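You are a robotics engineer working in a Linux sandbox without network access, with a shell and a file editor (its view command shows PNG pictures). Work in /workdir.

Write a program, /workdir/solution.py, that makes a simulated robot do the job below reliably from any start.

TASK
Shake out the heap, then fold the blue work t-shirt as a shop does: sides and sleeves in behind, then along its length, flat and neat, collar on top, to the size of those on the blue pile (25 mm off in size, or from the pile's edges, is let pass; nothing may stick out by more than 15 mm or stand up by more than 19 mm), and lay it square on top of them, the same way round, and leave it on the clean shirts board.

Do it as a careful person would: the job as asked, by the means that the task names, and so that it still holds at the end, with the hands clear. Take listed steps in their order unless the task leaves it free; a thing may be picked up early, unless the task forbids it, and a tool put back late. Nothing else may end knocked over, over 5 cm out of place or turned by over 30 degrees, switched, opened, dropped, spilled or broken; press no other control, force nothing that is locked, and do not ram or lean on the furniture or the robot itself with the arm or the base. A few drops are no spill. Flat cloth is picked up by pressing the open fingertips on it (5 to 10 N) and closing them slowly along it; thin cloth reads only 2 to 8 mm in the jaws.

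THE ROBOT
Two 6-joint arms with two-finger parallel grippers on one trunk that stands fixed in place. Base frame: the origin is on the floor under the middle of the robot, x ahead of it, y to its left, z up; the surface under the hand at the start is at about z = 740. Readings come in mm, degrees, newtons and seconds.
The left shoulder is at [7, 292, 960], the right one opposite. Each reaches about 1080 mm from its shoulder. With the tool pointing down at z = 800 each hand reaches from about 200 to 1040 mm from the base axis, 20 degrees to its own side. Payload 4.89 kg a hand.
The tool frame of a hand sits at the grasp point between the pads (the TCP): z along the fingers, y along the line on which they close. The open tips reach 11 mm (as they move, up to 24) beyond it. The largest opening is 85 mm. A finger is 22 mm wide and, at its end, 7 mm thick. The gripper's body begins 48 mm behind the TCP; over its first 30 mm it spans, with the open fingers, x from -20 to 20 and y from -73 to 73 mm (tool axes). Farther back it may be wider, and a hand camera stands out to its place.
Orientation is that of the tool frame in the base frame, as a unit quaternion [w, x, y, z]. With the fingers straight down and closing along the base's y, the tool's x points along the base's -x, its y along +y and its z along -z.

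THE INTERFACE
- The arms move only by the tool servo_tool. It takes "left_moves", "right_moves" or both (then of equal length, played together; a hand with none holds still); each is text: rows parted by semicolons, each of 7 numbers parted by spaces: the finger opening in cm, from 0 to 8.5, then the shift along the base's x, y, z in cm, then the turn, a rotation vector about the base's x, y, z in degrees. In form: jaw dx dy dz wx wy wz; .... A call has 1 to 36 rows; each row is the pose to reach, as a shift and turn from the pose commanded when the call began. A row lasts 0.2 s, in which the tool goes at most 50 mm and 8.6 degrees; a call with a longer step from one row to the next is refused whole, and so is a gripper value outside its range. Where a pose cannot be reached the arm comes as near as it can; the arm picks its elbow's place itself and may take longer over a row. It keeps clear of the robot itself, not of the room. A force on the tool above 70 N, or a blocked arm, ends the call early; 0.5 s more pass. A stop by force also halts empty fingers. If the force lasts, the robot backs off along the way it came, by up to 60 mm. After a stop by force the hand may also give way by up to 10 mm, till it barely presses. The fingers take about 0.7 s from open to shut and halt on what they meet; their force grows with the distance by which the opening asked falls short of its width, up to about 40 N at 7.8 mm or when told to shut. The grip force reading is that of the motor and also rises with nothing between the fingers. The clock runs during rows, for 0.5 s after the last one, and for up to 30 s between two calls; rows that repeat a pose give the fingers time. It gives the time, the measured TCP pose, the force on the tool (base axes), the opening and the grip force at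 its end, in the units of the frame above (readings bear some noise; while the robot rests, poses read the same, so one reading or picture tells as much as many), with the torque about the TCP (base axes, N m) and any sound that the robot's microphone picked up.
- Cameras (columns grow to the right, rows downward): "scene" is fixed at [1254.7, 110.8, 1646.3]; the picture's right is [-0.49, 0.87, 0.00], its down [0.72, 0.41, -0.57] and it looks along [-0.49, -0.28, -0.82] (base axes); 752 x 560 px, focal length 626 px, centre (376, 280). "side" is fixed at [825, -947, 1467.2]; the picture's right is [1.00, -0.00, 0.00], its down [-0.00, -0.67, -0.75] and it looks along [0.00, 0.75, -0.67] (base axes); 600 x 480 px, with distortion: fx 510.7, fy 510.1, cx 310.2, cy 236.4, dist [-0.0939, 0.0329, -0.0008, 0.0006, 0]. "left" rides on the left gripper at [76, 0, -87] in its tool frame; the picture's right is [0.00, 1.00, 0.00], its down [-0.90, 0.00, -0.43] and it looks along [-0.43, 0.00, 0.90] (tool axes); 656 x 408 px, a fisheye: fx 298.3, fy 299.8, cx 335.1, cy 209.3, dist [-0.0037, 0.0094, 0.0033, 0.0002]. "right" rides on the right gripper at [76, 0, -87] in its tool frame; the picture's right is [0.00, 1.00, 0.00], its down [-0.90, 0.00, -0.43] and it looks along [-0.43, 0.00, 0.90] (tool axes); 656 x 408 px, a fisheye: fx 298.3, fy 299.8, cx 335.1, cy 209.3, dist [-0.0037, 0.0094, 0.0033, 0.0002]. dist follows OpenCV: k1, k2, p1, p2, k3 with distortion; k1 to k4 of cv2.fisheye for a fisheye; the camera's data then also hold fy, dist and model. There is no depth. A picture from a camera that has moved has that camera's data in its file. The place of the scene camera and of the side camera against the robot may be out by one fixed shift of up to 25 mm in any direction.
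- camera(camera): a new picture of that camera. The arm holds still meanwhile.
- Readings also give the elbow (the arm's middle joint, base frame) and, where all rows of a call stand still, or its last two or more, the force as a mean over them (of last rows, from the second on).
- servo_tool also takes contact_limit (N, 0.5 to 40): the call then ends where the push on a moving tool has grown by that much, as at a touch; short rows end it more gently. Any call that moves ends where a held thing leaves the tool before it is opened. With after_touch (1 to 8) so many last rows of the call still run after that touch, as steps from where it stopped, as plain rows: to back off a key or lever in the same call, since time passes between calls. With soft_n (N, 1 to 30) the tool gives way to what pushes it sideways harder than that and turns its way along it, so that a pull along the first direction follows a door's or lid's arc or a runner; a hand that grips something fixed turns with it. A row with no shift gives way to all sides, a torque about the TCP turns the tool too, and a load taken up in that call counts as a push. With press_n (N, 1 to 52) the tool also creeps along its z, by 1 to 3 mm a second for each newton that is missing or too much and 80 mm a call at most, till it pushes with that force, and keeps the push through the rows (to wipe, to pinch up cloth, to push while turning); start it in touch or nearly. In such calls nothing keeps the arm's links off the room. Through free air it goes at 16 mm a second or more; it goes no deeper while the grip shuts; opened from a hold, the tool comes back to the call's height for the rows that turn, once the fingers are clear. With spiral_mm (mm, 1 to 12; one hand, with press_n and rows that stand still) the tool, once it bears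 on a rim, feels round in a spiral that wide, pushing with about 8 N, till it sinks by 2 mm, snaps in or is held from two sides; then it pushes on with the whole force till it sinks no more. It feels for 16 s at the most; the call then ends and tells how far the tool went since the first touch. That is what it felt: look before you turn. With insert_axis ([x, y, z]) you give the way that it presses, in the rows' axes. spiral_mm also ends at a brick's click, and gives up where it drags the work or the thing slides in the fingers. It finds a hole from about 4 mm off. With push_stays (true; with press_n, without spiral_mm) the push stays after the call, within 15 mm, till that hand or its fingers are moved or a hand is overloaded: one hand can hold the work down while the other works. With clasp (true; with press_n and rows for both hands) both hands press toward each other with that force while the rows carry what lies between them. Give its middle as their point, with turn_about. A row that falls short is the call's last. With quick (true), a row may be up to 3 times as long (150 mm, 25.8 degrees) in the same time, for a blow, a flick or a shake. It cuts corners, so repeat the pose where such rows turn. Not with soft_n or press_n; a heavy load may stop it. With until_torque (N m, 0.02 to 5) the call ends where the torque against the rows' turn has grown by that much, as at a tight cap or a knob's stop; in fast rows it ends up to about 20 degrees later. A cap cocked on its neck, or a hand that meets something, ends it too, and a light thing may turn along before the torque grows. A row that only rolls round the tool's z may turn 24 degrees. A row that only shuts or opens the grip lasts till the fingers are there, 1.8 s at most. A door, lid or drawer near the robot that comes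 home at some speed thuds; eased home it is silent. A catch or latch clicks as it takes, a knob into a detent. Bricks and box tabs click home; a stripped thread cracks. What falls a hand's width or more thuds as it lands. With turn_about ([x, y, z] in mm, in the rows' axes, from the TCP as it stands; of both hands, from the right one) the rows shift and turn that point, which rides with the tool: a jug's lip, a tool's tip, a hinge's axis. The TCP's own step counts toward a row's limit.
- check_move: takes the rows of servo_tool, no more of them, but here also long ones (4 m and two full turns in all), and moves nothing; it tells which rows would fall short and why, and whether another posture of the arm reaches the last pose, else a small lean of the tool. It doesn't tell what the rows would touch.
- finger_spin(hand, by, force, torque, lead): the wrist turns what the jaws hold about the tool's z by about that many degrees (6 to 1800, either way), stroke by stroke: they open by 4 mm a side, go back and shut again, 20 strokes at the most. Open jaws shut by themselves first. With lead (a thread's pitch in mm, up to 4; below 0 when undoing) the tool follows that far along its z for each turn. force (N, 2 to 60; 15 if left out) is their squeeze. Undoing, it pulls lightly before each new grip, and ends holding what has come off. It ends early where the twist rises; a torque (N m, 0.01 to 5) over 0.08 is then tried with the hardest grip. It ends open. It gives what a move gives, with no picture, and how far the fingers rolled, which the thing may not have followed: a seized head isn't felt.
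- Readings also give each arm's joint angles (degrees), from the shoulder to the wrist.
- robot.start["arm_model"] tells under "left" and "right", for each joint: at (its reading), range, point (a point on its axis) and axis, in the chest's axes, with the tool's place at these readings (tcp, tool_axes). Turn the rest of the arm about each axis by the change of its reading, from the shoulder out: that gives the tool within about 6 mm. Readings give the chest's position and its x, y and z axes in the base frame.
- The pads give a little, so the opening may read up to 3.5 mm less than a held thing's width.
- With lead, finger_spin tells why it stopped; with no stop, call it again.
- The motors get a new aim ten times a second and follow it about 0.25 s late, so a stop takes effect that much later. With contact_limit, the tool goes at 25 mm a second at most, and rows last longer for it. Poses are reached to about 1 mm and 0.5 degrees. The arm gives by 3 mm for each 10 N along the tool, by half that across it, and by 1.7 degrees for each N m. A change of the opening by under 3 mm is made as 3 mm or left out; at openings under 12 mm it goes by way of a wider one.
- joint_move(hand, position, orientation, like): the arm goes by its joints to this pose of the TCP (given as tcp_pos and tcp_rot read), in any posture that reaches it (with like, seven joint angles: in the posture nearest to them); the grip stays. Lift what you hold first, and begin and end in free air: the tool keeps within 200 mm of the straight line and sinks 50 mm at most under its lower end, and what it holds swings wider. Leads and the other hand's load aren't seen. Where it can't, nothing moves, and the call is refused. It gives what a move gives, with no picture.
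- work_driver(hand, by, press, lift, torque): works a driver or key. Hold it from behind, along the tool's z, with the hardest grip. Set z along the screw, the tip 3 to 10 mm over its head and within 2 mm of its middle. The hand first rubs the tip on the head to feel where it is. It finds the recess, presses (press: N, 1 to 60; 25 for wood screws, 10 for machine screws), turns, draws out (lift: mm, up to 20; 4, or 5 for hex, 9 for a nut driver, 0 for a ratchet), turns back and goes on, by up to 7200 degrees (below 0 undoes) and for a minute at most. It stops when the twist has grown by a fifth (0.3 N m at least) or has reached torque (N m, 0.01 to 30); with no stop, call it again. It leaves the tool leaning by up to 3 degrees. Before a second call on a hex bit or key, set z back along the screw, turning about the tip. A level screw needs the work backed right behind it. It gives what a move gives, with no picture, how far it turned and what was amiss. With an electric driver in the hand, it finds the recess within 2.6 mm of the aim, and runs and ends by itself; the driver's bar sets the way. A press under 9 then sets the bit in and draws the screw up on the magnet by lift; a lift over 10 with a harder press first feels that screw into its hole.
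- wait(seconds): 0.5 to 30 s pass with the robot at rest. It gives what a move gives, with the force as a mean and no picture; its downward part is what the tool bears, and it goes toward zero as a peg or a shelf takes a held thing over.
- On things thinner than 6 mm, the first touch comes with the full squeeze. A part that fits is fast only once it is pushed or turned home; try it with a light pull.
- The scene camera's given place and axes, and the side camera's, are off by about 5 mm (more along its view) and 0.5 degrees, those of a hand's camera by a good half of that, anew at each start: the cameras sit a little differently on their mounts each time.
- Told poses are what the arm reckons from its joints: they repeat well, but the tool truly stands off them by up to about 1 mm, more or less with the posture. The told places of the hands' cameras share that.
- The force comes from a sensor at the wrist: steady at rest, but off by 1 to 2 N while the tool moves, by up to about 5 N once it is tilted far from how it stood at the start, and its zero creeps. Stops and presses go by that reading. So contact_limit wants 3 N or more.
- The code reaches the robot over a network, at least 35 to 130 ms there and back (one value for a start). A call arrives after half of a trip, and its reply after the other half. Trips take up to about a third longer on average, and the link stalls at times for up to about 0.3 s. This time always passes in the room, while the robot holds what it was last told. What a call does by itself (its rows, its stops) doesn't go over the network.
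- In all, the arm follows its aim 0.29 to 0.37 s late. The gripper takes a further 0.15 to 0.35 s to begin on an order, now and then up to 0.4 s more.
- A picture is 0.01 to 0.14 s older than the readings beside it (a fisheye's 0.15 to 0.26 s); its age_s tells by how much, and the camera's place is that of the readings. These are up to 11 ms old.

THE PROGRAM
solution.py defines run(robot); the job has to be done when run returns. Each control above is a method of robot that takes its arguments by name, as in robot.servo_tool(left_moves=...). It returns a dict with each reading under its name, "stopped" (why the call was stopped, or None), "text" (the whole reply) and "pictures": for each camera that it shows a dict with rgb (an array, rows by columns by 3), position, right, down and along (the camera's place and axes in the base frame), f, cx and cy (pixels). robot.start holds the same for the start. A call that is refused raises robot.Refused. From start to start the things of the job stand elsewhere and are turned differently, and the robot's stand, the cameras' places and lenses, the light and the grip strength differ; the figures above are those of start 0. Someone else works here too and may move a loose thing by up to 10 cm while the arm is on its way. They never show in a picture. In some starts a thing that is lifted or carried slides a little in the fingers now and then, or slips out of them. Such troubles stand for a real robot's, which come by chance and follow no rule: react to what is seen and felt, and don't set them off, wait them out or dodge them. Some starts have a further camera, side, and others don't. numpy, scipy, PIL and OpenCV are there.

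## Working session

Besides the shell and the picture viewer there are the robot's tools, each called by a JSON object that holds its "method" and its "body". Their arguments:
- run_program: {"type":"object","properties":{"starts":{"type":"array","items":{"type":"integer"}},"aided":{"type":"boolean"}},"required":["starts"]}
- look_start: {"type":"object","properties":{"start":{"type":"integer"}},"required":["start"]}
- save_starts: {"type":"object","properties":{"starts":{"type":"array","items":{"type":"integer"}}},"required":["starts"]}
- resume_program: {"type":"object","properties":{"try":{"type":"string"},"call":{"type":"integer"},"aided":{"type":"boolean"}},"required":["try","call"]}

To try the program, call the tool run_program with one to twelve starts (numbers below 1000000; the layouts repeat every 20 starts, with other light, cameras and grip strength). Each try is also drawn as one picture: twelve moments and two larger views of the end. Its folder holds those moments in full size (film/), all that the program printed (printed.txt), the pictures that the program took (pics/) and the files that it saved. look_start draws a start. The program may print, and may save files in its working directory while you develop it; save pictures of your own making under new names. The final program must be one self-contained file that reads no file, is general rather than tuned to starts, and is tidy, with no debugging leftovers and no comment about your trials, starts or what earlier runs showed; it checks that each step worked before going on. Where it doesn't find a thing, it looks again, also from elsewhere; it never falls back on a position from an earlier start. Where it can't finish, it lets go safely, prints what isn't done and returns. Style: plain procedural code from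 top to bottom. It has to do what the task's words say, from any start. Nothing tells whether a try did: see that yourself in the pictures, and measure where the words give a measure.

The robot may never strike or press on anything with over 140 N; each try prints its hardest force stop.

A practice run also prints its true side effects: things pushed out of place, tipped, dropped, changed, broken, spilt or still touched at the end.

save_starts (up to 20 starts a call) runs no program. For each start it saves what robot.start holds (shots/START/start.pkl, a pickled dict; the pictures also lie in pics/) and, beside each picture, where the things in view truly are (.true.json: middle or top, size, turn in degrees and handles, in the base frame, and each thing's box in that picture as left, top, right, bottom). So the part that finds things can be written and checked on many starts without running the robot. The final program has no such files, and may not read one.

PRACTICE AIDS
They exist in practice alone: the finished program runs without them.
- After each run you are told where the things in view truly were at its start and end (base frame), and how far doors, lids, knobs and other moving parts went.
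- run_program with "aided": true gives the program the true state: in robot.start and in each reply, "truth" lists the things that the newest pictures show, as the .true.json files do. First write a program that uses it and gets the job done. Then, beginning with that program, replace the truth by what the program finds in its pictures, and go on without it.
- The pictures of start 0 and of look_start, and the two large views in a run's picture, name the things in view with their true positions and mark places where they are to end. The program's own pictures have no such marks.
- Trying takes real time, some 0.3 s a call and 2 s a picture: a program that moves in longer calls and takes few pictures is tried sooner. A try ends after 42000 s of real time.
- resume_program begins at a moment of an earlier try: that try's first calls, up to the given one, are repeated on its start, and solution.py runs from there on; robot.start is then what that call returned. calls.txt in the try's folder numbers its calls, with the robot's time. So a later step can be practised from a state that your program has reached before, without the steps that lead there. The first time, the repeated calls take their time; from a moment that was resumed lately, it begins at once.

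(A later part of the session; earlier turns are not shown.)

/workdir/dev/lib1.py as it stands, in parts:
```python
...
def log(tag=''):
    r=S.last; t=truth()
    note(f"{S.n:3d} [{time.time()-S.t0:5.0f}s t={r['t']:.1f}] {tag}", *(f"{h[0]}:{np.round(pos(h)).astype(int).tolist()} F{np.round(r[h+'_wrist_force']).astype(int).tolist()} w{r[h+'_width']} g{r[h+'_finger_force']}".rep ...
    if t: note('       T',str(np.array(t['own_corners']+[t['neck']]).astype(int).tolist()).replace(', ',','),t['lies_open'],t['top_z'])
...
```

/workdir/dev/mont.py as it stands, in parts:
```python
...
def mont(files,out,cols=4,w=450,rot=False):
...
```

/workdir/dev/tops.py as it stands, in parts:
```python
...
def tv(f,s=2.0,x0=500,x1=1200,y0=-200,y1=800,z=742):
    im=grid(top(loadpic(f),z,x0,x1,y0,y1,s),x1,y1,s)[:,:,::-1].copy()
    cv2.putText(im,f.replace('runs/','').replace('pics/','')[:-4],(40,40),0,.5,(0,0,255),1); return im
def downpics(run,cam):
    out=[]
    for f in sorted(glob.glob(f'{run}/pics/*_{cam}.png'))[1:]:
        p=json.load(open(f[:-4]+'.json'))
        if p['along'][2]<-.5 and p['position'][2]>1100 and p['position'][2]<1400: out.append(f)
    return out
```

```bash
cd /workdir; cat dev/lib1.py; cat dev/e4.py; cat dev/mock.py
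```

```text
import time
import numpy as np, cv2
from scipy.spatial.transform import Rotation as Rot
HANDS=('left','right'); SIDE={'left':1,'right':-1}; OTHER={'left':'right','right':'left'}
X,Y,Z=np.eye(3); TABLE=740.
IDS={0: (556, 70, 587), 1: (554, 85, 508), 2: (601, 135, 620), 3: (548, 121, 538), 4: (550, 106, 518), 5: (589, 113, 600), 6: (553, 97, 572), 7: (550, 106, 518), 8: (538, 156, 585), 9: (650, 181, 572), 10: (592, 139, 568), 11: (549, 111, 548), 12: (605, 155, 549), 13: (556, 73, 569), 14: (549, 115, 664), 15: (541, 148, 538), 16: (540, 153, 517), 17: (557, 63, 504), 18: (576, 174, 699), 19: (554, 86, 647)}
BOARDS={0: (945.0, -379.0, 14.0), 1: (890.0, -368.0, -15.0), 2: (898.0, -384.0, 16.0), 3: (909.0, -339.0, 16.0), 4: (940.0, -388.0, 11.0), 5: (900.0, -350.0, 14.0), 6: (923.0, -352.0, 9.0), 7: (941.0, -344.0, -9.0), 8: (859.0, -427.0, 10.0), 9: (919.0, -438.0, -12.0), 10: (920.0, -336.0, 5.0), 11: (864.0, -339.0, 1.0), 12: (923.0, -447.0, 9.0), 13: (887.0, -447.0, -9.0), 14: (877.0, -425.0, -15.0), 15: (860.0, -347.0, 9.0), 16: (865.0, -338.0, -11.0), 17: (915.0, -398.0, -10.0), 18: (908.0, -352.0, -2.0), 19: (895.0, -391.0, -15.0)}
class S: pass
def V(*a): return np.array(a,float)
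def unit(v): return v/np.linalg.norm(v)
def heading(a): return V(np.cos(np.radians(a)),np.sin(np.radians(a)),0)
def azim(v): return np.degrees(np.arctan2(v[1],v[0]))
def turn(axis,a): return Rot.from_rotvec(np.asarray(axis,float)*a,degrees=True).as_matrix()
def begin(robot):
    S.robot=robot; S.last=robot.start; S.t0=time.time(); S.file=open('log.txt','w'); S.n=0
    S.jaw={h:(8.5 if robot.start[h+'_width']>80 else 0 if robot.start[h+'_width']<20 else robot.start[h+'_width']/10) for h in HANDS}
def note(*a): print(*a,file=S.file,flush=True)
def which(robot):
    s=robot.start; v=np.array([s['left_tcp_pos'][0],s['left_tcp_pos'][1],s['right_tcp_pos'][0]])
    return min(IDS,key=lambda k:np.abs(v-IDS[k]).sum())
def things():
    t=S.last.get('truth') or []; return t['things'] if isinstance(t,dict) else t
def truth():
    for x in things():
        if 'own_corners' in x: S.tr=x
    return getattr(S,'tr',None)
def pos(h): return np.array(S.last[h+'_tcp_pos'],float)
def rot(h):
    w,x,y,z=S.last[h+'_tcp_rot']; return Rot.from_quat([x,y,z,w]).as_matrix()
def ori(tilt=0,az=0,roll=0):
    return turn(Z,az)@turn(Y,-tilt)@np.diag([-1.,1,-1])@turn(Z,roll)
def arm(h,P,R):
    """stretch of the arm (limit 816), wrist roll, wrist bend from singular"""
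    z=R[:,2]; W=P-242*z-V(60,SIDE[h]*420,960); r=max(np.hypot(W[0],W[1]),135)
    az=azim(W)+SIDE[h]*np.degrees(np.arcsin(134/r)); e=heading(az); n=heading(az+90)
    a=unit(np.cross(z,n)); w=W-100*a
    return np.hypot(w@e,w[2]),np.degrees(np.arctan2(R[:,0]@np.cross(a,z),-R[:,0]@a)),np.degrees(np.arccos(abs(z@n)))
def reaches(h,P,R,margin=8):
    s,roll,bend=arm(h,P,R); return s<816-margin and abs(roll)<170
def log(tag=''):
    r=S.last; t=truth()
    note(f"{S.n:3d} [{time.time()-S.t0:5.0f}s t={r['t']:.1f}] {tag}", *(f"{h[0]}:{np.round(pos(h)).astype(int).tolist()} F{np.round(r[h+'_wrist_force']).astype(int).tolist()} w{r[h+'_width']} g{r[h+'_finger_force']}".replace(', ',',') for h in HANDS), *[l for l in r['text'].split('\n') if not l.startswith(('t:','left_','right_','chest','left joints','right joints','truth'))])
    if t: note('       T',str(np.array(t['own_corners']+[t['neck']]).astype(int).tolist()).replace(', ',','),t['lies_open'],t['top_z'])
def play(paths,tag='',**kw):
    """paths: hand -> list of (p,R,jaw) rows"""
    n=len(next(iter(paths.values())))
    base={h:(pos(h),rot(h)) for h in paths}
    for i in range(0,n,36):
        a={}
        for h,rows in paths.items():
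            p0,R0=base[h]
            a[h+'_moves']='; '.join(' '.join(f'{v:.3f}' for v in (j,*((p-p0)/10),*Rot.from_matrix(R@R0.T).as_rotvec(degrees=True))) for p,R,j in rows[i:i+36])
            e=rows[i:i+36][-1]; base[h]=(e[0],e[1]); S.jaw[h]=e[2]
        S.last=S.robot.servo_tool(**a,**kw); S.n+=1
        if S.last['stopped']: break
    log(tag)
    return S.last
def go(tag='',step=48,spin=8.2,hold=0,retry=2,**kw):
    """left=[(p,R,jaw),...] waypoints, None keeps"""
    ways={h:kw.pop(h) for h in HANDS if h in kw}
    ways={h:(w if isinstance(w,list) else [w]) for h,w in ways.items()}
    if step>49: kw['quick']=True; spin=max(spin,min(24,step/5))
    cur={h:(pos(h),rot(h),S.jaw[h]) for h in ways}; out={h:[] for h in ways}; full={h:[] for h in ways}; seg=[]
    for k in range(len(next(iter(ways.values())))):
        n=1;nxt={}
        for h in ways:
            w=tuple(ways[h][k])+(None,)*3
            nxt[h]=tuple(c if v is None else (np.array(v,float) if i<2 else v) for i,(c,v) in enumerate(zip(cur[h],w))); full[h].append(nxt[h])
            n=max(n,np.ceil(np.linalg.norm(nxt[h][0]-cur[h][0])/step),np.ceil(np.degrees(Rot.from_matrix(nxt[h][1]@cur[h][1].T).magnitude())/spin))
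        for h in ways:
            rv=Rot.from_matrix(nxt[h][1]@cur[h][1].T).as_rotvec()
            for i in range(1,int(n)+1):
                s=i/n; out[h].append((cur[h][0]+s*(nxt[h][0]-cur[h][0]),Rot.from_rotvec(rv*s).as_matrix()@cur[h][1],nxt[h][2]))
        cur=nxt; seg+=[k]*int(n)
    for h in out: out[h]+=[out[h][-1]]*hold
    r=play(out,tag,**kw)
    if retry and 'contact_limit' not in kw and 'press_n' not in kw and max(np.linalg.norm(pos(h)-cur[h][0]) for h in ways)>25:
        i=int(np.argmin([sum(np.linalg.norm(pos(h)-out[h][j][0]) for h in ways) for j in range(len(seg))]))
        kw.pop('quick',None); k=seg[i]+(retry==1 and seg[i]<seg[-1])
        return go(tag+' again',step=step,spin=spin,hold=hold,retry=retry-1,**{h:full[h][k:] for h in ways},**kw)
    return r
def jaws(seq,*hands,creep=0,**kw):
    return play({h:[(pos(h)+Z*creep*(i+1),rot(h),j) for i,j in enumerate(seq)] for h in hands},'jaws',**kw)
def snap(*cams):
    out=[]
    for c in cams:
        if c not in S.robot.start['pictures'] and c=='side': continue
        r=S.robot.camera(camera=c); out.append(r['pictures'][c]); S.n+=1
        if 'left_tcp_pos' in r: S.last=r
    log('snap '+' '.join(cams))
    return out
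def shake(hands,amp,n,rest=0):
    return play({h:[(pos(h)+np.array(amp)*k,rot(h),S.jaw[h]) for k in [1,0]*n+[0]*(1+rest)] for h in hands},'shake',quick=True)
def tip_len(w): return 24.2-57+np.sqrt(57**2-(w/2-5)**2)
def corners(): return np.array(truth()['own_corners'],float)
def hang_pose(h,z): return V(580,SIDE[h]*150,z),ori(np.interp(z,[1300,1800],[70,105]),-SIDE[h]*15)
def look_pose(g):
    s=SIDE[g]; return V(565,s*110,930),ori(90,-s*48),8.5
def shut(h,k):
    if k%3==0: jaws([0],h)
    elif k%3==1: jaws([0]*6,h,creep=0.3)
    else: jaws([0]*5,h,creep=1.0)
def take_lowest(g,k):
    h=OTHER[g]; snap(g); c=corners(); tip=c[c[:,2].argmin()]
    lift=max(0,870-tip[2]); lift=min(lift,1850-pos(h)[2]); tip=tip+Z*lift; R=ori(90,-SIDE[g]*45); d=R[:,2]
    go('near',step=60,hold=1,**{g:(tip-d*130+Z*25,R),h:(pos(h)+Z*lift,)})
    snap(g); c=corners(); tip=c[c[:,2].argmin()]; note('tip',c[:,2].argmin(),tip)
    go('reach',step=40,**{g:(tip+Z*25+d*5,R)})
    snap(g); shut(g,k); snap(g)
    return c[:,2].argmin(),np.linalg.norm(pos(h)-pos(g))
def swap(g,L):
    h=OTHER[g]; s=SIDE[h]
    go('swap',step=70,**{g:[(V(600,s*20,1100),),(V(580,-s*100,1400),ori(90,s*20)),(None,),hang_pose(g,1800)],
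       h:[(V(600,s*(20+.5*L),1100+.65*L),ori(80,-s*10)),(V(620,s*(.75*L-100),1300),ori(60,-s*10)),(pos(h)*0+V(620,s*(.75*L-100),1301),None,8.5),(V(560,s*(.75*L-20),1250),ori(70,-s*20))]})
    shake([g],[0,0,-120],2)
    go('look',step=70,hold=2,**{h:look_pose(h)})
def lay_diagonal(L):
    D=L-25; yr=min(-100,770-D); yl=yr+D
    go('spread',step=70,left=[(V(600,330,1050),ori(80,-20)),(V(560,yl,1450),ori(70,-10))],right=[(V(570,-150,1650),ori(90,15)),(V(560,yr,1450),ori(70,20))])
    shake(HANDS,[0,0,-100],2,rest=2); snap('left','right','scene','side')
    drop=1450-corners()[:,2].min(); note('drop',drop,'D',D)
    z0=TABLE+drop
    go('lay',step=45,left=[(V(590,yl,z0+10),),(V(690,yl,z0-60),),(V(980,yl,z0-350),ori(55,10)),(V(990,yl-30,850),ori(45,10))],right=[(V(590,yr,z0+10),),(V(690,yr,z0-60),),(V(980,yr,z0-350),ori(55,20)),(V(990,yr+30,850),ori(45,20))])
    go('let go',step=60,right=[(pos('right')+Z*2,None,8.5),(pos('right')+Z*4,),(pos('right')+V(-40,-60,100),),(V(750,-100,1150),ori(25,15)),(V(600,200,1200),ori(20,20))])
    snap('right','left','scene','side')
def pinch_pose(h,p,ridge,w,turn_after=0):
    best=None
    for tilt in (0,10,-10,20,-20,30,-30,40,-40):
        for az in (ridge,ridge+180):
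            R=ori(tilt,az); t=np.radians(tilt); P=V(p[0],p[1],TABLE+11*abs(np.sin(t)))-R[:,2]*tip_len(w)
            if tilt>30 or not(reaches(h,P,R) and reaches(h,P+Z*70,R)): continue
            cost=abs(tilt)*10+abs(arm(h,P,R)[1]-turn_after)
            if best is None or cost<best[0]: best=(cost,P,R)
    return best[1:]
def pinch(targets,w=40,force=7):
    go('over',step=70,**{h:[((pos(h)+P)/2*[1,1,0]+Z*max(950,(pos(h)[2]+P[2])/2),),(P+Z*70,R,w/10)] for h,(P,R) in targets.items()})
    go('down',step=35,**{h:(P+Z*3,) for h,(P,R) in targets.items()})
    snap(*targets)
    jaws([w/10]*3+[w/10*.75,w/10*.5,w/10*.25,0,0,0],*targets,press_n=force)
    go('raise',step=35,**{h:(P+Z*65,) for h,(P,R) in targets.items()})
    snap(*targets)
def run(robot):
    begin(robot); k=which(robot); note('start',k,time.strftime('%H:%M:%S'))
    rs=np.random.RandomState(k); c=np.array(truth()['centre']); p=c+[*rs.uniform(-35,35,2),0]; p[2]=rs.uniform(835,865)
    go('down',left=[([p[0],p[1],950],ori(15,-15),3.5),(p,)],right=[(V(560,-300,1050),ori(45,25)),look_pose('right')])
    shut('left',k)
    go('lift',step=70,left=[(p+V(-40,20,250),ori(35,-15)),hang_pose('left',1550)])
    shake(['left'],[0,0,-120],2,rest=3)
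    i,L=take_lowest('right',k); swap('right',L)
    for attempt in range(2):
        i,L=take_lowest('left',k); lay_diagonal(L); c=corners(); neck=np.array(truth()['neck'])
        s=2+int(c[2:,0].argmin()); tip=c[s]; along=unit((neck-tip)*[1,1,0])
        if i<2: break
        if attempt: return
        pinch({'right':pinch_pose('right',tip+along*15+X*15,azim(along),40)})
        swap('right',600)
    inward=np.cross(Z,along); inward*=np.sign(inward@(pos('left')-tip))
    P,R=pinch_pose('right',tip+along*np.linalg.norm(neck-tip)*.45+inward*5,azim(inward),40,-45); pinch({'right':(P,R)})
    R2=turn(Z,90-azim(inward))@R; R2=ori(0,azim(-R2[:,0])); 
    go('side',step=60,left=[(V(800,680,1100),ori(55,-20)),(V(600,680,1480),ori(70,-20))],right=[(V(680,120,1100),turn(Y,-30)@R2),(V(600,40,1480),turn(Y,-55)@R2)])
    for _ in range(3):
        f0=S.last['right_wrist_force'][1]; go('taut',step=20,hold=1,left=(pos('left')+Y*20,))
        if S.last['right_wrist_force'][1]-f0>1.5: break
    shake(HANDS,[0,0,-80],2,rest=2); snap('left','right','scene','side')
    c=corners(); drop=1480-c[:2,2].min(); z0=TABLE+drop; yl=pos('left')[1]; note('drop',drop)
    go('lay',step=45,left=[(V(560,yl,z0+130),),(V(680,yl,z0-20),),(V(1000,yl,z0-340),ori(55,0)),(V(1030,yl,850),ori(45,0))],right=[(V(560,40,z0+130),),(V(680,40,z0-20),),(V(960,40,z0-340),turn(Y,-60)@R2),(V(970,40,850),turn(Y,-55)@R2)])
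    go('let go',step=60,left=[(pos('left')+Z*2,None,8.5),(pos('left')+Z*4,),(pos('left')+V(-30,40,120),),(V(650,550,1250),ori(20,0))],right=[(pos('right')+Z*2,None,8.5),(pos('right')+Z*4,),(pos('right')+V(-30,-40,120),),(V(650,100,1250),ori(20,10))])
    snap('left','right','scene','side'); note(time.strftime('%H:%M:%S'))
"""kinematic stand-in: checks rows for step size, reach, table and arm-arm clearance"""
import numpy as np, pickle, copy
from scipy.spatial.transform import Rotation as Rot
SIDE={'left':1,'right':-1}
def skeleton(h,P,R,w):
    B=np.array([60,SIDE[h]*420,960.]); z=R[:,2]; W=P-242*z-B; r=max(np.hypot(*W[:2]),135)
    az=np.arctan2(W[1],W[0])+SIDE[h]*np.arcsin(134/r); e=np.array([np.cos(az),np.sin(az),0]); n=np.array([-e[1],e[0],0])
    a=np.cross(z,n); bend=np.degrees(np.arcsin(min(1,np.linalg.norm(a)))); a/=np.linalg.norm(a); w2=W-100*a
    u,v=w2@e,w2[2]; d=np.hypot(u,v); roll=np.degrees(np.arctan2(R[:,0]@np.cross(a,z),-R[:,0]@a))
    dd=min(d,816.9); al=np.arctan2(v,u)+np.arccos(np.clip((425**2+dd*dd-392**2)/(2*425*dd),-1,1))
    el=425*(np.cos(al)*e+np.sin(al)*np.array([0,0,1.])); o=-SIDE[h]*n
    caps=[(B+138*o,B+el+138*o,60),(B+el+7*o,B+w2-127*o,48),(B+w2-170*o,B+w2,45),(B+w2-45*a,B+W,45),(B+W-45*z,P-100*z,45),(P-87*z,P-87*z+80*R[:,0],22),
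          (P-65*z-R[:,1]*45,P-65*z+R[:,1]*45,22)]+[(P-40*z+s*R[:,1]*(w/2+8),P+5*z+s*R[:,1]*(w/2+4),6) for s in(1,-1)]
    return d,roll,bend,90-np.degrees(al),caps
def pts(caps):
    t=np.linspace(0,1,9)[:,None]
    return np.vstack([a+(b-a)*t for a,b,r in caps]),np.repeat([r for a,b,r in caps],9)
class Refused(Exception): pass
class Mock:
    Refused=Refused
    def __init__(s,k):
        s.start=pickle.load(open(f'/workdir/shots/{k}/start.pkl','rb')); s.t=0; s.n=0; s.k=k
        s.p={h:np.array(s.start[h+'_tcp_pos']) for h in SIDE}; s.R={h:np.diag([-1.,1,-1]) for h in SIDE}; s.w={h:85. for h in SIDE}; s.roll={}
        s.start['truth']=s.truth()
    def truth(s): return []
    def step(s,dt,kw): pass
    def width(s,h): return max(s.w[h],3.)
    def reply(s,stopped=None,pics=None):
        r={'t':round(s.t,2),'stopped':stopped,'text':stopped or 't: 0','pictures':pics or {},'truth':s.truth()}
        for h in SIDE:
            x,y,z,w=Rot.from_matrix(s.R[h]).as_quat()
            r.update({h+'_tcp_pos':list(s.p[h]),h+'_tcp_rot':[w,x,y,z],h+'_wrist_force':[0,0,0],h+'_width':round(s.width(h),1),h+'_finger_force':5.,h+'_ft_torque':[0,0,0]})
        return r
    def servo_tool(s,**kw):
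        s.n+=1; rows={h:np.array([r.split() for r in kw[h+'_moves'].split(';')],float) for h in SIDE if h+'_moves' in kw}
        n=len(next(iter(rows.values()))); assert 1<=n<=36 and all(len(r)==n for r in rows.values()); q=3 if kw.get('quick') else 1
        assert not(kw.get('quick') and kw.get('press_n'))
        p0=copy.deepcopy(s.p); R0=copy.deepcopy(s.R); warn={}; stop=None
        for i in range(n):
            s.prev=(copy.deepcopy(s.p),copy.deepcopy(s.R),dict(s.w))
            for h,r in rows.items():
                p=p0[h]+10*r[i,1:4]; R=Rot.from_rotvec(r[i,4:],degrees=True).as_matrix()@R0[h]; assert 0<=r[i,0]<=8.5
                assert np.linalg.norm(p-s.p[h])<=50*q+.01,('step',s.n,i,h); assert np.degrees(Rot.from_matrix(R@s.R[h].T).magnitude())<=8.6*q,('turn',s.n,i,h)
                s.p[h],s.R[h],s.w[h]=p,R,10*r[i,0]
            P={}
            for h in SIDE:
                d,roll,bend,sh,caps=skeleton(h,s.p[h],s.R[h],s.w[h]); P[h]=pts(caps); c,r=P[h]
                def W(k,v,big):
                    if (h,k) not in warn or (v>warn[h,k][0])==big: warn[h,k]=(round(float(v)),i)
                if d>812: W('reach',d,True)
                if d<230: W('close',d,False)
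                if abs(roll)>172 or abs(roll-s.roll.get(h,roll))>90: W('roll',abs(roll),True)
                s.roll[h]=roll
                if bend<15: W('singular',bend,False)
                gap=np.hypot(np.maximum(585-c[:,0],0),np.maximum(c[:,2]-740,0))-r
                if gap[:-18].min()<8: W('table%d'%(gap[:-18].argmin()//9),gap[:-18].min(),False)
                g=(np.hypot(np.maximum(c[:,0]-170,0),np.maximum(abs(c[:,2]-770)-30,0))-r)[9:]
                if g.min()<20: W('beam',g.min(),False)
            D=np.linalg.norm(P['left'][0][:,None]-P['right'][0][None],axis=2)-P['left'][1][:,None]-P['right'][1][None]
            if D.min()<30: W('arms%d-%d'%tuple(v//9 for v in np.unravel_index(D.argmin(),D.shape)),D.min(),False)
            s.t+=.2; stop=s.step(.2,kw)
            if stop: break
        s.prev=(copy.deepcopy(s.p),copy.deepcopy(s.R),dict(s.w)); s.t+=.5; s.step(.5,{})
        if warn: print('WARN call',s.n,'of',n,'rows',warn,{h:np.round(s.p[h]).tolist() for h in rows})
        return s.reply(stop)
    def camera(s,camera):
        s.n+=1; return s.reply(pics={camera:s.start['pictures'][camera]})
    def wait(s,seconds):
        s.n+=1; s.t+=seconds; s.step(seconds,{}); return s.reply()
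```

View /workdir/start0/pics/000_scene.png

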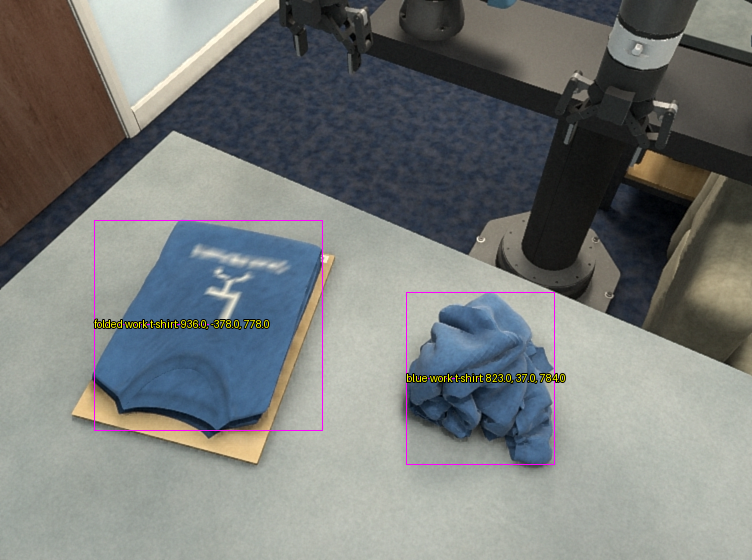

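```bash
cd /workdir; cat start0/pics/000_scene.json | head -50; ls shots/0 shots/0/pics; cat shots/0/pics/*scene*.true.json; ls v runs/006_start0 runs/006_start0/pics; cat dev/geo.py dev/tops.py dev/mont.py
```

```text
{"position": [1254.7, 110.8, 1646.3], "right": [-0.4947, 0.8691, 0.0], "down": [0.7161, 0.4076, -0.5666], "along": [-0.4924, -0.2803, -0.824], "f": 626.0, "cx": 376.0, "cy": 280.0, "age_s": 0.095}shots/0:
pics
start.pkl

shots/0/pics:
000_left.json
000_left.png
000_left.true.json
000_right.json
000_right.png
000_right.true.json
000_scene.json
000_scene.png
000_scene.true.json
000_side.json
000_side.png
000_side.true.json
{"time_s": 0.0, "things": [{"name": "clean shirts board", "top": [945.0, -379.0, 781.0], "size": [300.0, 390.0], "yaw": -76.0}, {"name": "blue work t-shirt", "centre": [823.0, 37.0, 784.0], "corners": [[889.0, 182.0, 747.0], [715.0, 109.0, 750.0], [760.0, -38.0, 801.0], [913.0, -33.0, 743.0]], "top_z": 884.0, "own_corners": [[917.0, 45.0, 743.0], [813.0, 19.0, 742.0], [904.0, 162.0, 752.0], [892.0, -22.0, 741.0]], "lies_open": 0.12, "neck": [714.0, 69.0, 744.0], "box": [406, 292, 554, 464]}, {"name": "folded work t-shirt", "centre": [936.0, -378.0, 778.0], "size": [286.0, 372.0, 20.0], "yaw": -74.0, "tilt": 0, "foot_top_z": [769.0, 788.0], "box": [94, 220, 322, 430]}]}runs/006_start0:
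calls.txt
film
film.png
log.txt
pics
printed.txt
solution.py

runs/006_start0/pics:
000_left.json
000_left.png
000_right.json
000_right.png
000_scene.json
000_scene.png
000_side.json
000_side.png
007_right.json
007_right.png
009_right.json
009_right.png
011_right.json
011_right.png
014_right.json
014_right.png
019_left.json
019_left.png
021_left.json
021_left.png
024_left.json
024_left.png
027_left.json
027_left.png
031_left.json
031_left.png
032_right.json
032_right.png
033_scene.json
033_scene.png
034_side.json
034_side.png
038_right.json
038_right.png
039_left.json
039_left.png
040_scene.json
040_scene.png
041_side.json
041_side.png
044_right.json
044_right.png
048_right.json
048_right.png
053_left.json
053_left.png
054_right.json
054_right.png
055_scene.json
055_scene.png
056_side.json
056_side.png
063_left.json
063_left.png
064_right.json
064_right.png
065_scene.json
065_scene.png
066_side.json
066_side.png

v:
m.png
m2.png
scene_a.png
scene_b.png
scene_c.png
side.png
top.png
import numpy as np, cv2, pickle, json
def project(p, P):
    P=np.asarray(P,float); d=P-np.asarray(p['position'])
    x=d@np.asarray(p['right']); y=d@np.asarray(p['down']); z=d@np.asarray(p['along'])
    f=p['f']; fy=p.get('fy',f); k=p.get('dist')
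    if p.get('model')=='fisheye':
        r=np.hypot(x,y)+1e-9; t=np.arctan2(r,z); t2=t*t
        td=t*(1+t2*(k[0]+t2*(k[1]+t2*(k[2]+t2*k[3]))))
        u=x/r*td; v=y/r*td; ok=t<1.2
    else:
        zz=np.maximum(z,1e-6); u=x/zz; v=y/zz; ok=(z>1)&(u*u+v*v<1.2)
        if k is not None:
            r2=u*u+v*v; g=1+r2*(k[0]+r2*(k[1]+r2*k[4]))
            u,v=u*g+2*k[2]*u*v+k[3]*(r2+2*u*u), v*g+k[2]*(r2+2*v*v)+2*k[3]*u*v
    return np.stack([p['cx']+f*u,p['cy']+fy*v],-1),ok
def top(p,z=740,x0=400,x1=1500,y0=-1000,y1=1100,s=2.0):
    xs=np.arange(x1,x0,-s); ys=np.arange(y1,y0,-s)
    X,Y=np.meshgrid(xs,ys,indexing='ij')
    uv,ok=project(p,np.stack([X,Y,np.full_like(X,z)],-1))
    uv[~ok]=-10
    return cv2.remap(p['rgb'],uv[...,0].astype(np.float32),uv[...,1].astype(np.float32),cv2.INTER_LINEAR)
def grid(im,x1=1500,y1=1100,s=2.0,step=100):
    im=np.ascontiguousarray(im)
    for x in range(int(x1//step*step),-500,-step):
        r=int((x1-x)/s)
        if r<im.shape[0]:
            cv2.line(im,(0,r),(8,r),(255,255,0),1); cv2.putText(im,str(x),(10,r+4),0,.35,(255,255,0),1)
    for y in range(int(y1//step*step),-1500,-step):
        c=int((y1-y)/s)
        if c<im.shape[1]:
            cv2.line(im,(c,0),(c,8),(255,255,0),1); cv2.putText(im,str(y),(c-12,20),0,.35,(255,255,0),1)
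    return im
def loadpic(path):
    p=json.load(open(path[:-4]+'.json')); p['rgb']=cv2.imread(path)[:,:,::-1].copy()
    for k in('position','right','down','along'): p[k]=np.array(p[k])
    return p
import sys,glob; sys.path.insert(0,'/workdir/dev')
from geo import *; from mont import mont
def tv(f,s=2.0,x0=500,x1=1200,y0=-200,y1=800,z=742):
    im=grid(top(loadpic(f),z,x0,x1,y0,y1,s),x1,y1,s)[:,:,::-1].copy()
    cv2.putText(im,f.replace('runs/','').replace('pics/','')[:-4],(40,40),0,.5,(0,0,255),1); return im
def downpics(run,cam):
    out=[]
    for f in sorted(glob.glob(f'{run}/pics/*_{cam}.png'))[1:]:
        p=json.load(open(f[:-4]+'.json'))
        if p['along'][2]<-.5 and p['position'][2]>1100 and p['position'][2]<1400: out.append(f)
    return out
import sys,cv2,numpy as np,glob
def mont(files,out,cols=4,w=450,rot=False):
    ims=[]
    for f in files:
        im=cv2.imread(f) if isinstance(f,str) else f
        if rot: im=np.ascontiguousarray(np.rot90(im,rot))
        im=cv2.resize(im,(w,int(im.shape[0]*w/im.shape[1])),interpolation=cv2.INTER_AREA)
        if isinstance(f,str): cv2.putText(im,f.replace('runs/','').replace('pics/','').replace('film/','').replace('.png','').replace('_start','s'),(3,12),0,.42,(0,0,255),1)
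        ims.append(im)
    H=max(i.shape[0] for i in ims); ims=[np.pad(i,((0,H-i.shape[0]),(0,0),(0,0))) for i in ims]
    while len(ims)%cols: ims.append(ims[0]*0)
    cv2.imwrite(out,np.vstack([np.hstack(ims[k:k+cols]) for k in range(0,len(ims),cols)]))
if __name__=='__main__':
    mont(sys.argv[5:],sys.argv[1],int(sys.argv[2]),int(sys.argv[3]),int(sys.argv[4]))
```

```bash
cd /workdir; python3 -c "
import sys; sys.path.insert(0,'dev')
from tops import *
ims=[]
for k in [0,3,4,5,6,9]:
    fs=downpics(f'runs/006_start{k}','right'); print(k,fs)
    ims.append(tv(fs[0],s=1.6,x0=520,x1=1150,y0=-150,y1=750))
mont(ims,'v/m.png',3,562)
"; cat runs/006_start0/log.txt | cut -c1-260
```

```text
0 ['runs/006_start0/pics/038_right.png', 'runs/006_start0/pics/064_right.png']
3 ['runs/006_start3/pics/037_right.png', 'runs/006_start3/pics/064_right.png']
4 ['runs/006_start4/pics/037_right.png', 'runs/006_start4/pics/064_right.png']
5 ['runs/006_start5/pics/038_right.png', 'runs/006_start5/pics/064_right.png']
6 ['runs/006_start6/pics/037_right.png', 'runs/006_start6/pics/063_right.png']
9 ['runs/006_start9/pics/037_right.png', 'runs/006_start9/pics/063_right.png']
start 0 06:50:15
  1 [   88s t=3.5] down l:[827,52,853] F[0,0,0] w35.6 g0.0 r:[564,-110,931] F[-6,6,1] w85.3 g0.1
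       T [[917,45,743],[813,19,742],[904,162,752],[892,-22,741],[714,69,744]] 0.12 864.0
  2 [  283s t=6.0] jaws l:[826,52,853] F[0,0,0] w4.7 g39.6 r:[565,-110,930] F[-6,6,1] w85.3 g0.0
       T [[917,45,743],[813,19,742],[903,162,752],[892,-22,741],[714,69,744]] 0.12 864.0
  3 [  436s t=9.1] lift l:[580,151,1550] F[3,2,-6] w4.7 g39.9 r:[565,-110,930] F[-6,6,1] w85.3 g0.0
       T [[710,172,1325],[635,254,1264],[536,165,1098],[639,105,1180],[536,107,1189]] 0.09 1572.0
  4 [  544s t=11.4] shake l:[580,150,1549] F[3,2,-5] w4.7 g40.0 r:[565,-110,930] F[-5,7,1] w85.3 g0.1
       T [[706,192,1321],[610,240,1259],[583,148,1089],[669,106,1175],[557,105,1181]] 0.08 1570.0
  5 [  552s t=11.4] snap right l:[580,150,1549] F[3,2,-5] w4.7 g40.0 r:[565,-110,930] F[-5,7,1] w85.3 g0.1
       T [[706,192,1321],[610,240,1259],[583,148,1089],[669,106,1175],[557,105,1181]] 0.08 1570.0
  6 [  623s t=13.4] near l:[580,150,1549] F[3,1,-5] w4.7 g40.2 r:[491,56,1114] F[-6,6,1] w85.3 g0.1
       T [[704,191,1320],[608,239,1259],[578,149,1089],[666,104,1174],[552,105,1181]] 0.09 1570.0
  7 [  628s t=13.4] snap right l:[580,150,1549] F[3,1,-5] w4.7 g40.2 r:[491,56,1114] F[-6,6,1] w85.3 g0.1
       T [[704,191,1320],[608,239,1259],[578,149,1089],[666,104,1174],[552,105,1181]] 0.09 1570.0
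tip 2 [ 578.  149. 1089.]
  8 [  676s t=15.0] reach l:[580,150,1549] F[4,2,-6] w4.7 g39.6 r:[582,153,1114] F[-5,7,1] w85.3 g0.1
       T [[703,190,1319],[610,238,1259],[578,152,1089],[666,102,1174],[551,107,1181]] 0.09 1570.0
  9 [  680s t=15.0] snap right l:[580,150,1549] F[4,2,-6] w4.7 g39.6 r:[582,153,1114] F[-5,7,1] w85.3 g0.1
       T [[703,190,1319],[610,238,1259],[578,152,1089],[666,102,1174],[551,107,1181]] 0.09 1570.0
 10 [  808s t=18.3] jaws l:[580,150,1549] F[3,2,-5] w4.7 g39.8 r:[582,153,1114] F[-6,6,1] w2.5 g39.5
       T [[703,191,1319],[607,240,1259],[572,144,1089],[665,102,1174],[552,98,1182]] 0.08 1570.0
 11 [  814s t=18.3] snap right l:[580,150,1549] F[3,2,-5] w4.7 g39.8 r:[582,153,1114] F[-6,6,1] w2.5 g39.5
       T [[703,191,1319],[607,240,1259],[572,144,1089],[665,102,1174],[552,98,1182]] 0.08 1570.0
 12 [ 1019s t=22.3] swap l:[560,306,1250] F[2,1,-3] w85.3 g0.0 r:[580,-150,1799] F[-7,7,1] w2.5 g40.1
       T [[584,-39,1066],[568,-155,1291],[573,-150,1772],[671,-121,1170],[574,-209,1510]] 0.08 1828.0
 13 [ 1106s t=24.4] shake l:[560,307,1250] F[3,1,-3] w85.3 g0.0 r:[580,-150,1801] F[-7,6,0] w2.5 g39.7
       T [[536,-160,1065],[539,-222,1303],[573,-150,1773],[645,-148,1169],[580,-200,1509]] 0.06 1829.0
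 14 [ 1201s t=26.7] look l:[565,110,929] F[2,2,-4] w85.3 g0.0 r:[580,-150,1800] F[-7,6,1] w2.5 g39.8
       T [[556,-92,1063],[534,-178,1296],[573,-150,1773],[660,-112,1171],[579,-196,1508]] 0.07 1829.0
 15 [ 1206s t=26.7] snap left l:[565,110,929] F[2,2,-4] w85.3 g0.0 r:[580,-150,1800] F[-7,6,1] w2.5 g39.8
       T [[556,-92,1063],[534,-178,1296],[573,-150,1773],[660,-112,1171],[579,-196,1508]] 0.07 1829.0
 16 [ 1281s t=28.6] near l:[464,0,1088] F[3,2,-4] w85.3 g0.1 r:[580,-150,1800] F[-6,7,1] w2.5 g39.7
       T [[551,-110,1062],[539,-192,1297],[573,-150,1773],[655,-121,1170],[577,-190,1507]] 0.06 1829.0
 17 [ 1285s t=28.6] snap left l:[464,0,1088] F[3,2,-4] w85.3 g0.1 r:[580,-150,1800] F[-6,7,1] w2.5 g39.7
       T [[551,-110,1062],[539,-192,1297],[573,-150,1773],[655,-121,1170],[577,-190,1507]] 0.06 1829.0
tip 0 [ 551. -110. 1062.]
 18 [ 1338s t=30.2] reach l:[555,-113,1087] F[2,3,-4] w85.3 g0.0 r:[580,-150,1800] F[-7,6,1] w2.5 g39.8
       T [[558,-113,1063],[539,-188,1297],[573,-150,1773],[658,-116,1171],[583,-194,1507]] 0.06 1829.0
 19 [ 1343s t=30.2] snap left l:[555,-113,1087] F[2,3,-4] w85.3 g0.0 r:[580,-150,1800] F[-7,6,1] w2.5 g39.8
       T [[558,-113,1063],[539,-188,1297],[573,-150,1773],[658,-116,1171],[583,-194,1507]] 0.06 1829.0
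 20 [ 1551s t=35.9] jaws l:[555,-113,1087] F[2,2,-4] w3.6 g8.0 r:[580,-150,1800] F[-7,6,1] w2.5 g39.7
       T [[560,-116,1062],[534,-189,1297],[573,-150,1773],[653,-119,1170],[587,-197,1507]] 0.06 1829.0
 21 [ 1557s t=35.9] snap left l:[555,-113,1087] F[2,2,-4] w3.6 g8.0 r:[580,-150,1800] F[-7,6,1] w2.5 g39.7
       T [[560,-116,1062],[534,-189,1297],[573,-150,1773],[653,-119,1170],[587,-197,1507]] 0.06 1829.0
 22 [ 1679s t=39.5] spread l:[560,589,1450] F[2,0,-3] w3.6 g8.9 r:[559,-100,1450] F[-5,5,2] w2.5 g39.3
       T [[557,591,1425],[567,321,1130],[539,-106,1431],[607,369,993],[584,23,1147]] 0.18 1479.0
 23 [ 1745s t=41.6] shake l:[560,590,1450] F[2,0,-4] w3.6 g8.4 r:[560,-100,1450] F[-5,5,1] w2.5 g39.9
       T [[557,591,1425],[573,320,1129],[539,-106,1431],[609,367,989],[584,21,1146]] 0.18 1478.0
 27 [ 1763s t=41.6] snap left right scene side l:[560,590,1450] F[2,0,-4] w3.6 g8.4 r:[560,-100,1450] F[-5,5,1] w2.5 g39.9
       T [[557,591,1425],[573,320,1129],[539,-106,1431],[609,367,989],[584,21,1146]] 0.18 1478.0
drop 461.0 D 689.5897354426525
 28 [ 1945s t=46.8] lay l:[990,559,850] F[2,1,-1] w3.6 g8.1 r:[990,-70,849] F[-3,2,1] w2.5 g39.8
       T [[977,558,829],[761,322,745],[965,-78,841],[640,367,741],[786,20,742]] 0.51 883.0
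 29 [ 2156s t=51.6] let go l:[990,560,851] F[1,0,-2] w3.6 g7.9 r:[600,200,1200] F[-1,1,0] w85.3 g0.1
       T [[977,558,830],[761,322,745],[992,-69,770],[640,367,741],[786,20,742]] 0.53 875.0
 33 [ 2177s t=51.6] snap right left scene side l:[990,560,851] F[1,0,-2] w3.6 g7.9 r:[600,200,1200] F[-1,1,0] w85.3 g0.1
       T [[977,558,830],[761,322,745],[992,-69,770],[640,367,741],[786,20,742]] 0.53 875.0
 34 [ 2264s t=54.0] over l:[990,560,851] F[1,0,-2] w3.6 g8.4 r:[710,212,833] F[1,0,0] w40.0 g0.0
       T [[977,558,830],[761,322,745],[992,-69,770],[640,367,741],[786,20,742]] 0.53 875.0
 35 [ 2368s t=56.0] down l:[990,559,851] F[2,1,-2] w3.6 g8.9 r:[710,214,765] F[0,-1,1] w40.0 g0.0
       T [[977,558,830],[761,322,745],[992,-69,770],[640,367,741],[786,20,742]] 0.53 875.0
 36 [ 2374s t=56.0] snap right l:[990,559,851] F[2,1,-2] w3.6 g8.9 r:[710,214,765] F[0,-1,1] w40.0 g0.0
       T [[977,558,830],[761,322,745],[992,-69,770],[640,367,741],[786,20,742]] 0.53 875.0
 37 [ 2765s t=64.3] jaws l:[990,559,851] F[2,1,-2] w3.6 g8.0 r:[710,214,766] F[1,0,7] w3.2 g12.1
       T [[977,558,830],[761,317,745],[976,-71,765],[639,349,742],[775,36,742]] 0.52 875.0
 38 [ 2807s t=65.4] raise l:[990,559,850] F[2,1,-2] w3.6 g7.9 r:[710,212,822] F[2,0,0] w3.2 g11.0
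       T [[977,558,830],[757,310,764],[969,-70,765],[638,333,743],[770,40,743]] 0.51 875.0
 39 [ 2812s t=65.4] snap right l:[990,559,850] F[2,1,-2] w3.6 g7.9 r:[710,212,822] F[2,0,0] w3.2 g11.0
       T [[977,558,830],[757,310,764],[969,-70,765],[638,333,743],[770,40,743]] 0.51 875.0
 40 [ 2964s t=69.8] side l:[601,677,1480] F[2,-8,-4] w3.2 g39.4 r:[599,42,1481] F[-3,11,1] w2.5 g8.9
       T [[598,679,1459],[668,488,1164],[676,183,948],[595,130,1359],[632,20,1285]] 0.12 1504.0
 41 [ 2999s t=70.9] taut l:[602,695,1481] F[2,-12,-4] w3.6 g39.9 r:[599,44,1481] F[-3,16,2] w2.5 g8.9
       T [[598,697,1459],[666,510,1165],[675,199,954],[595,136,1363],[630,31,1287]] 0.12 1506.0
 42 [ 3068s t=73.0] shake l:[602,695,1481] F[2,-12,-4] w3.6 g39.9 r:[599,44,1480] F[-4,15,1] w2.5 g9.4
       T [[599,697,1460],[683,535,1158],[676,200,954],[593,136,1363],[633,32,1287]] 0.12 1507.0
 46 [ 3087s t=73.0] snap left right scene side l:[602,695,1481] F[2,-12,-4] w3.6 g39.9 r:[599,44,1480] F[-4,15,1] w2.5 g9.4
       T [[599,697,1460],[683,535,1158],[676,200,954],[593,136,1363],[633,32,1287]] 0.12 1507.0
drop 322.0
 47 [ 3279s t=78.5] lay l:[958,688,766] F[-1,-22,23] w3.6 g39.7 r:[928,46,765] F[-5,12,0] w2.5 g8.8 the right forearm leant on something, up to 66 N hardest press of base, trunk or arm so far: 32 N stops so far: 1, the hardest at 70 N stopped in row 24 (left h
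       T [[949,689,746],[769,570,742],[616,193,741],[862,144,752],[803,30,742]] 0.65 791.0
 48 [ 3314s t=79.5] lay again l:[961,685,763] F[0,-6,-6] w3.2 g40.3 r:[927,52,767] F[-3,13,3] w2.5 g9.5 the right forearm leant on something, up to 20 N hardest press of base, trunk or arm so far: 32 N stops so far: 2, the hardest at 70 N stopped in row 2 (lef
       T [[952,686,744],[769,570,742],[616,193,741],[859,152,753],[805,31,742]] 0.65 789.0
 49 [ 3361s t=80.8] lay again again l:[1031,691,851] F[-1,-14,-2] w4.0 g39.6 r:[968,44,853] F[-3,18,2] w2.5 g8.9 hardest press of base, trunk or arm so far: 32 N stops so far: 2, the hardest at 70 N
       T [[1019,692,833],[824,574,742],[624,204,741],[929,146,764],[879,31,742]] 0.63 872.0
 50 [ 3418s t=84.7] let go l:[649,558,1249] F[0,0,-1] w85.3 g0.1 r:[651,93,1248] F[-1,0,0] w85.3 g0.0 hardest press of base, trunk or arm so far: 32 N stops so far: 2, the hardest at 70 N
       T [[1096,273,742],[887,544,742],[622,204,741],[901,106,747],[857,16,742]] 0.6 792.0
 54 [ 3425s t=84.7] snap left right scene side l:[649,558,1249] F[0,0,-1] w85.3 g0.1 r:[651,93,1248] F[-1,0,0] w85.3 g0.0 hardest press of base, trunk or arm so far: 32 N stops so far: 2, the hardest at 70 N
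       T [[1096,273,742],[887,544,742],[622,204,741],[901,106,747],[857,16,742]] 0.6 792.0
07:47:20
```

View /workdir/v/m.png

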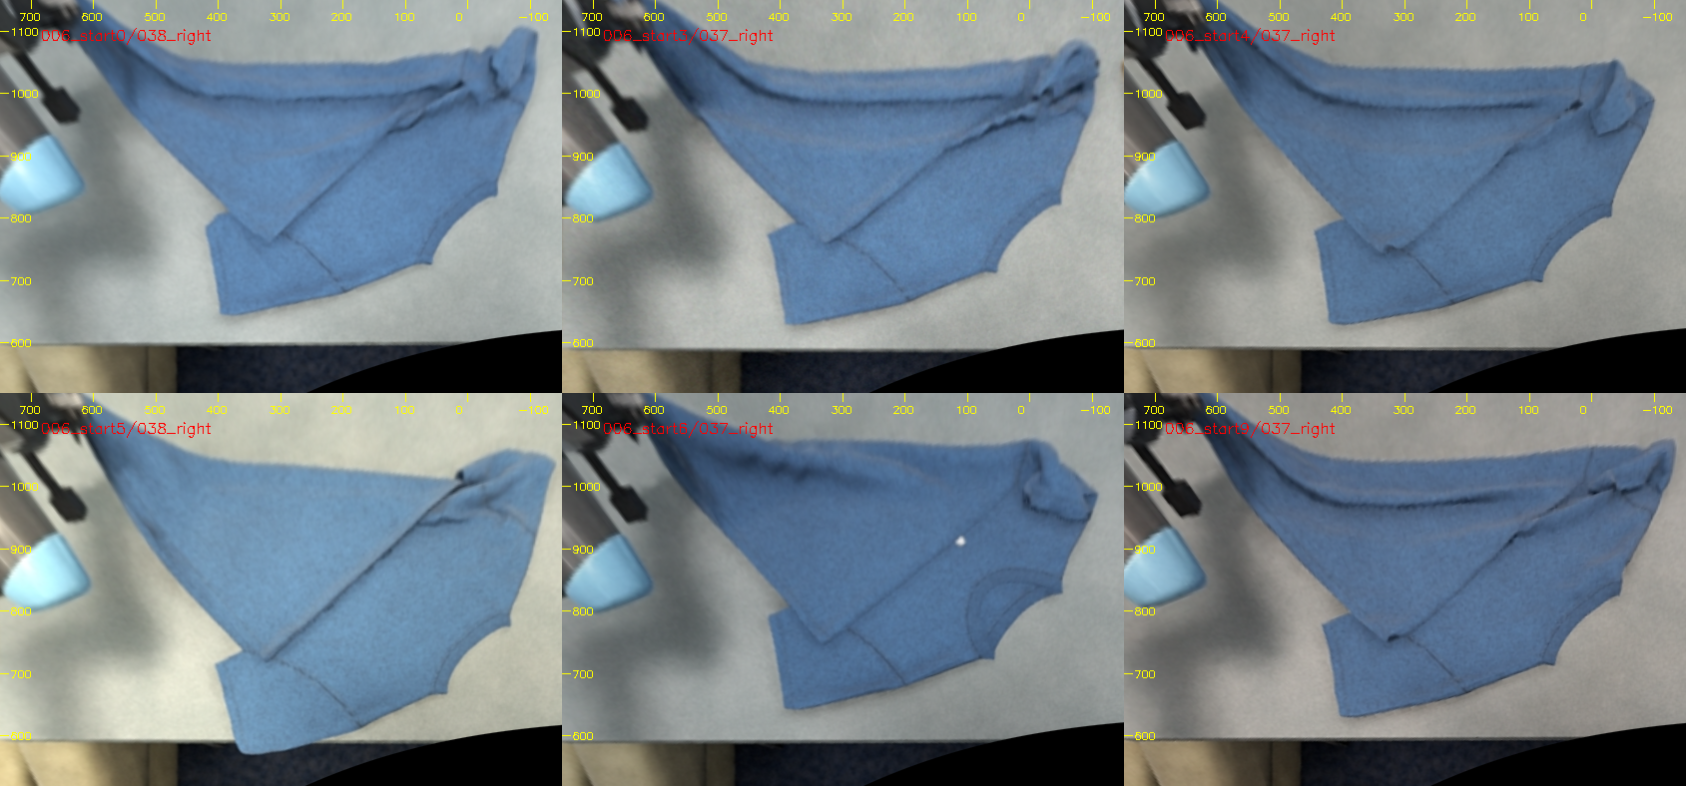

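```bash
cd /workdir; python3 -c "
import re,glob,numpy as np,json
D={}
for f in glob.glob('runs/00*/log.txt'):
    for l in open(f):
        m=re.match(r'\s+T (\[\[.*\]\])',l)
        if m:
            c=np.array(json.loads(m.group(1)),float)
            for i in range(5):
                for j in range(i+1,5): D.setdefault((i,j),[]).append((round(np.linalg.norm(c[i]-c[j])),f[5:16],int(max(c[i,2],c[j,2]))))
for k,v in D.items():
    v=sorted(set(v),reverse=True); print(k,v[:3],[x[0] for x in v[3:40:4]], 'flat:',[x for x in v if x[2]<750][:4])
"
python3 -c "
import sys; sys.path.insert(0,'/workdir/dev')
from tops import *
ims=[]
for k in [0,2,3,4,5,6,9,11]:
    fs=downpics(f'/workdir/runs/006_start{k}','right'); print(k,fs)
    if fs: ims.append(tv(fs[-1],s=1.6,x0=520,x1=1200,y0=-150,y1=750))
mont(ims,'/workdir/v/m.png',4,450)
"
```

```text
(0, 1) [(475, '006_start2/', 742), (471, '006_start2/', 1042), (464, '006_start2/', 1039)] [458, 454, 442, 424, 410, 404, 402, 400, 397, 383] flat: [(475, '006_start2/', 742), (401, '006_start1/', 744), (401, '006_start1/', 743), (395, '006_start1/', 749)]
(0, 2) [(770, '006_start9/', 763), (758, '006_start2/', 1453), (751, '006_start2/', 1454)] [740, 727, 721, 719, 718, 716, 714, 713, 711, 709] flat: [(727, '006_start1/', 746), (719, '006_start8/', 746), (633, '006_start5/', 741), (629, '006_start5/', 741)]
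(0, 3) [(574, '006_start4/', 1460), (571, '006_start4/', 1459), (570, '006_start8/', 1450)] [570, 567, 561, 559, 557, 555, 552, 550, 547, 540] flat: [(524, '006_start11', 742), (493, '006_start11', 742), (449, '006_start6/', 746), (435, '006_start6/', 746)]
(0, 4) [(698, '006_start4/', 1460), (695, '006_start4/', 1459), (689, '006_start0/', 1459)] [688, 686, 682, 682, 678, 675, 674, 671, 667, 663] flat: [(682, '006_start5/', 742), (680, '006_start5/', 742), (675, '006_start0/', 746), (674, '006_start10', 742)]
(1, 2) [(582, '006_start11', 1455), (581, '006_start11', 1455), (580, '006_start11', 819)] [571, 557, 547, 540, 530, 527, 524, 522, 516, 512] flat: [(551, '006_start1/', 746), (543, '006_start8/', 746), (540, '006_start5/', 742), (507, '006_start9/', 746)]
(1, 3) [(750, '006_start11', 1455), (750, '006_start11', 1453), (749, '006_start11', 1455)] [722, 710, 706, 682, 661, 627, 621, 612, 580, 564] flat: [(622, '006_start6/', 742), (612, '006_start6/', 742), (438, '006_start0/', 747), (425, '006_start4/', 748)]
(1, 4) [(713, '006_start11', 1455), (711, '006_start11', 1455), (705, '006_start11', 1453)] [700, 682, 658, 639, 635, 632, 613, 605, 588, 570] flat: [(682, '006_start6/', 742), (680, '006_start6/', 742), (635, '006_start5/', 742), (623, '006_start8/', 742)]
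(2, 3) [(660, '006_start4/', 1429), (659, '006_start4/', 1429), (657, '006_start3/', 1432)] [651, 646, 638, 624, 618, 616, 615, 614, 611, 609] flat: [(644, '006_start1/', 746), (617, '006_start5/', 741), (614, '006_start9/', 743), (605, '006_start5/', 741)]
(2, 4) [(382, '006_start6/', 1143), (382, '006_start6/', 1142), (380, '006_start4/', 1290)] [380, 379, 377, 376, 374, 372, 372, 371, 368, 362] flat: [(379, '006_start11', 746), (379, '006_start10', 727), (379, '006_start10', 718), (378, '006_start6/', 742)]
(3, 4) [(382, '006_start4/', 1149), (381, '006_start4/', 1148), (381, '006_start10', 743)] [381, 380, 379, 379, 377, 376, 374, 371, 368, 367] flat: [(381, '006_start10', 743), (381, '006_start10', 742), (379, '006_start9/', 742), (379, '006_start4/', 742)]
0 ['/workdir/runs/006_start0/pics/038_right.png', '/workdir/runs/006_start0/pics/064_right.png']
2 ['/workdir/runs/006_start2/pics/037_right.png']
3 ['/workdir/runs/006_start3/pics/037_right.png', '/workdir/runs/006_start3/pics/064_right.png']
4 ['/workdir/runs/006_start4/pics/037_right.png', '/workdir/runs/006_start4/pics/064_right.png']
5 ['/workdir/runs/006_start5/pics/038_right.png', '/workdir/runs/006_start5/pics/064_right.png']
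6 ['/workdir/runs/006_start6/pics/037_right.png', '/workdir/runs/006_start6/pics/063_right.png']
9 ['/workdir/runs/006_start9/pics/037_right.png', '/workdir/runs/006_start9/pics/063_right.png']
11 ['/workdir/runs/006_start11/pics/037_right.png', '/workdir/runs/006_start11/pics/071_right.png', '/workdir/runs/006_start11/pics/094_right.png']
```

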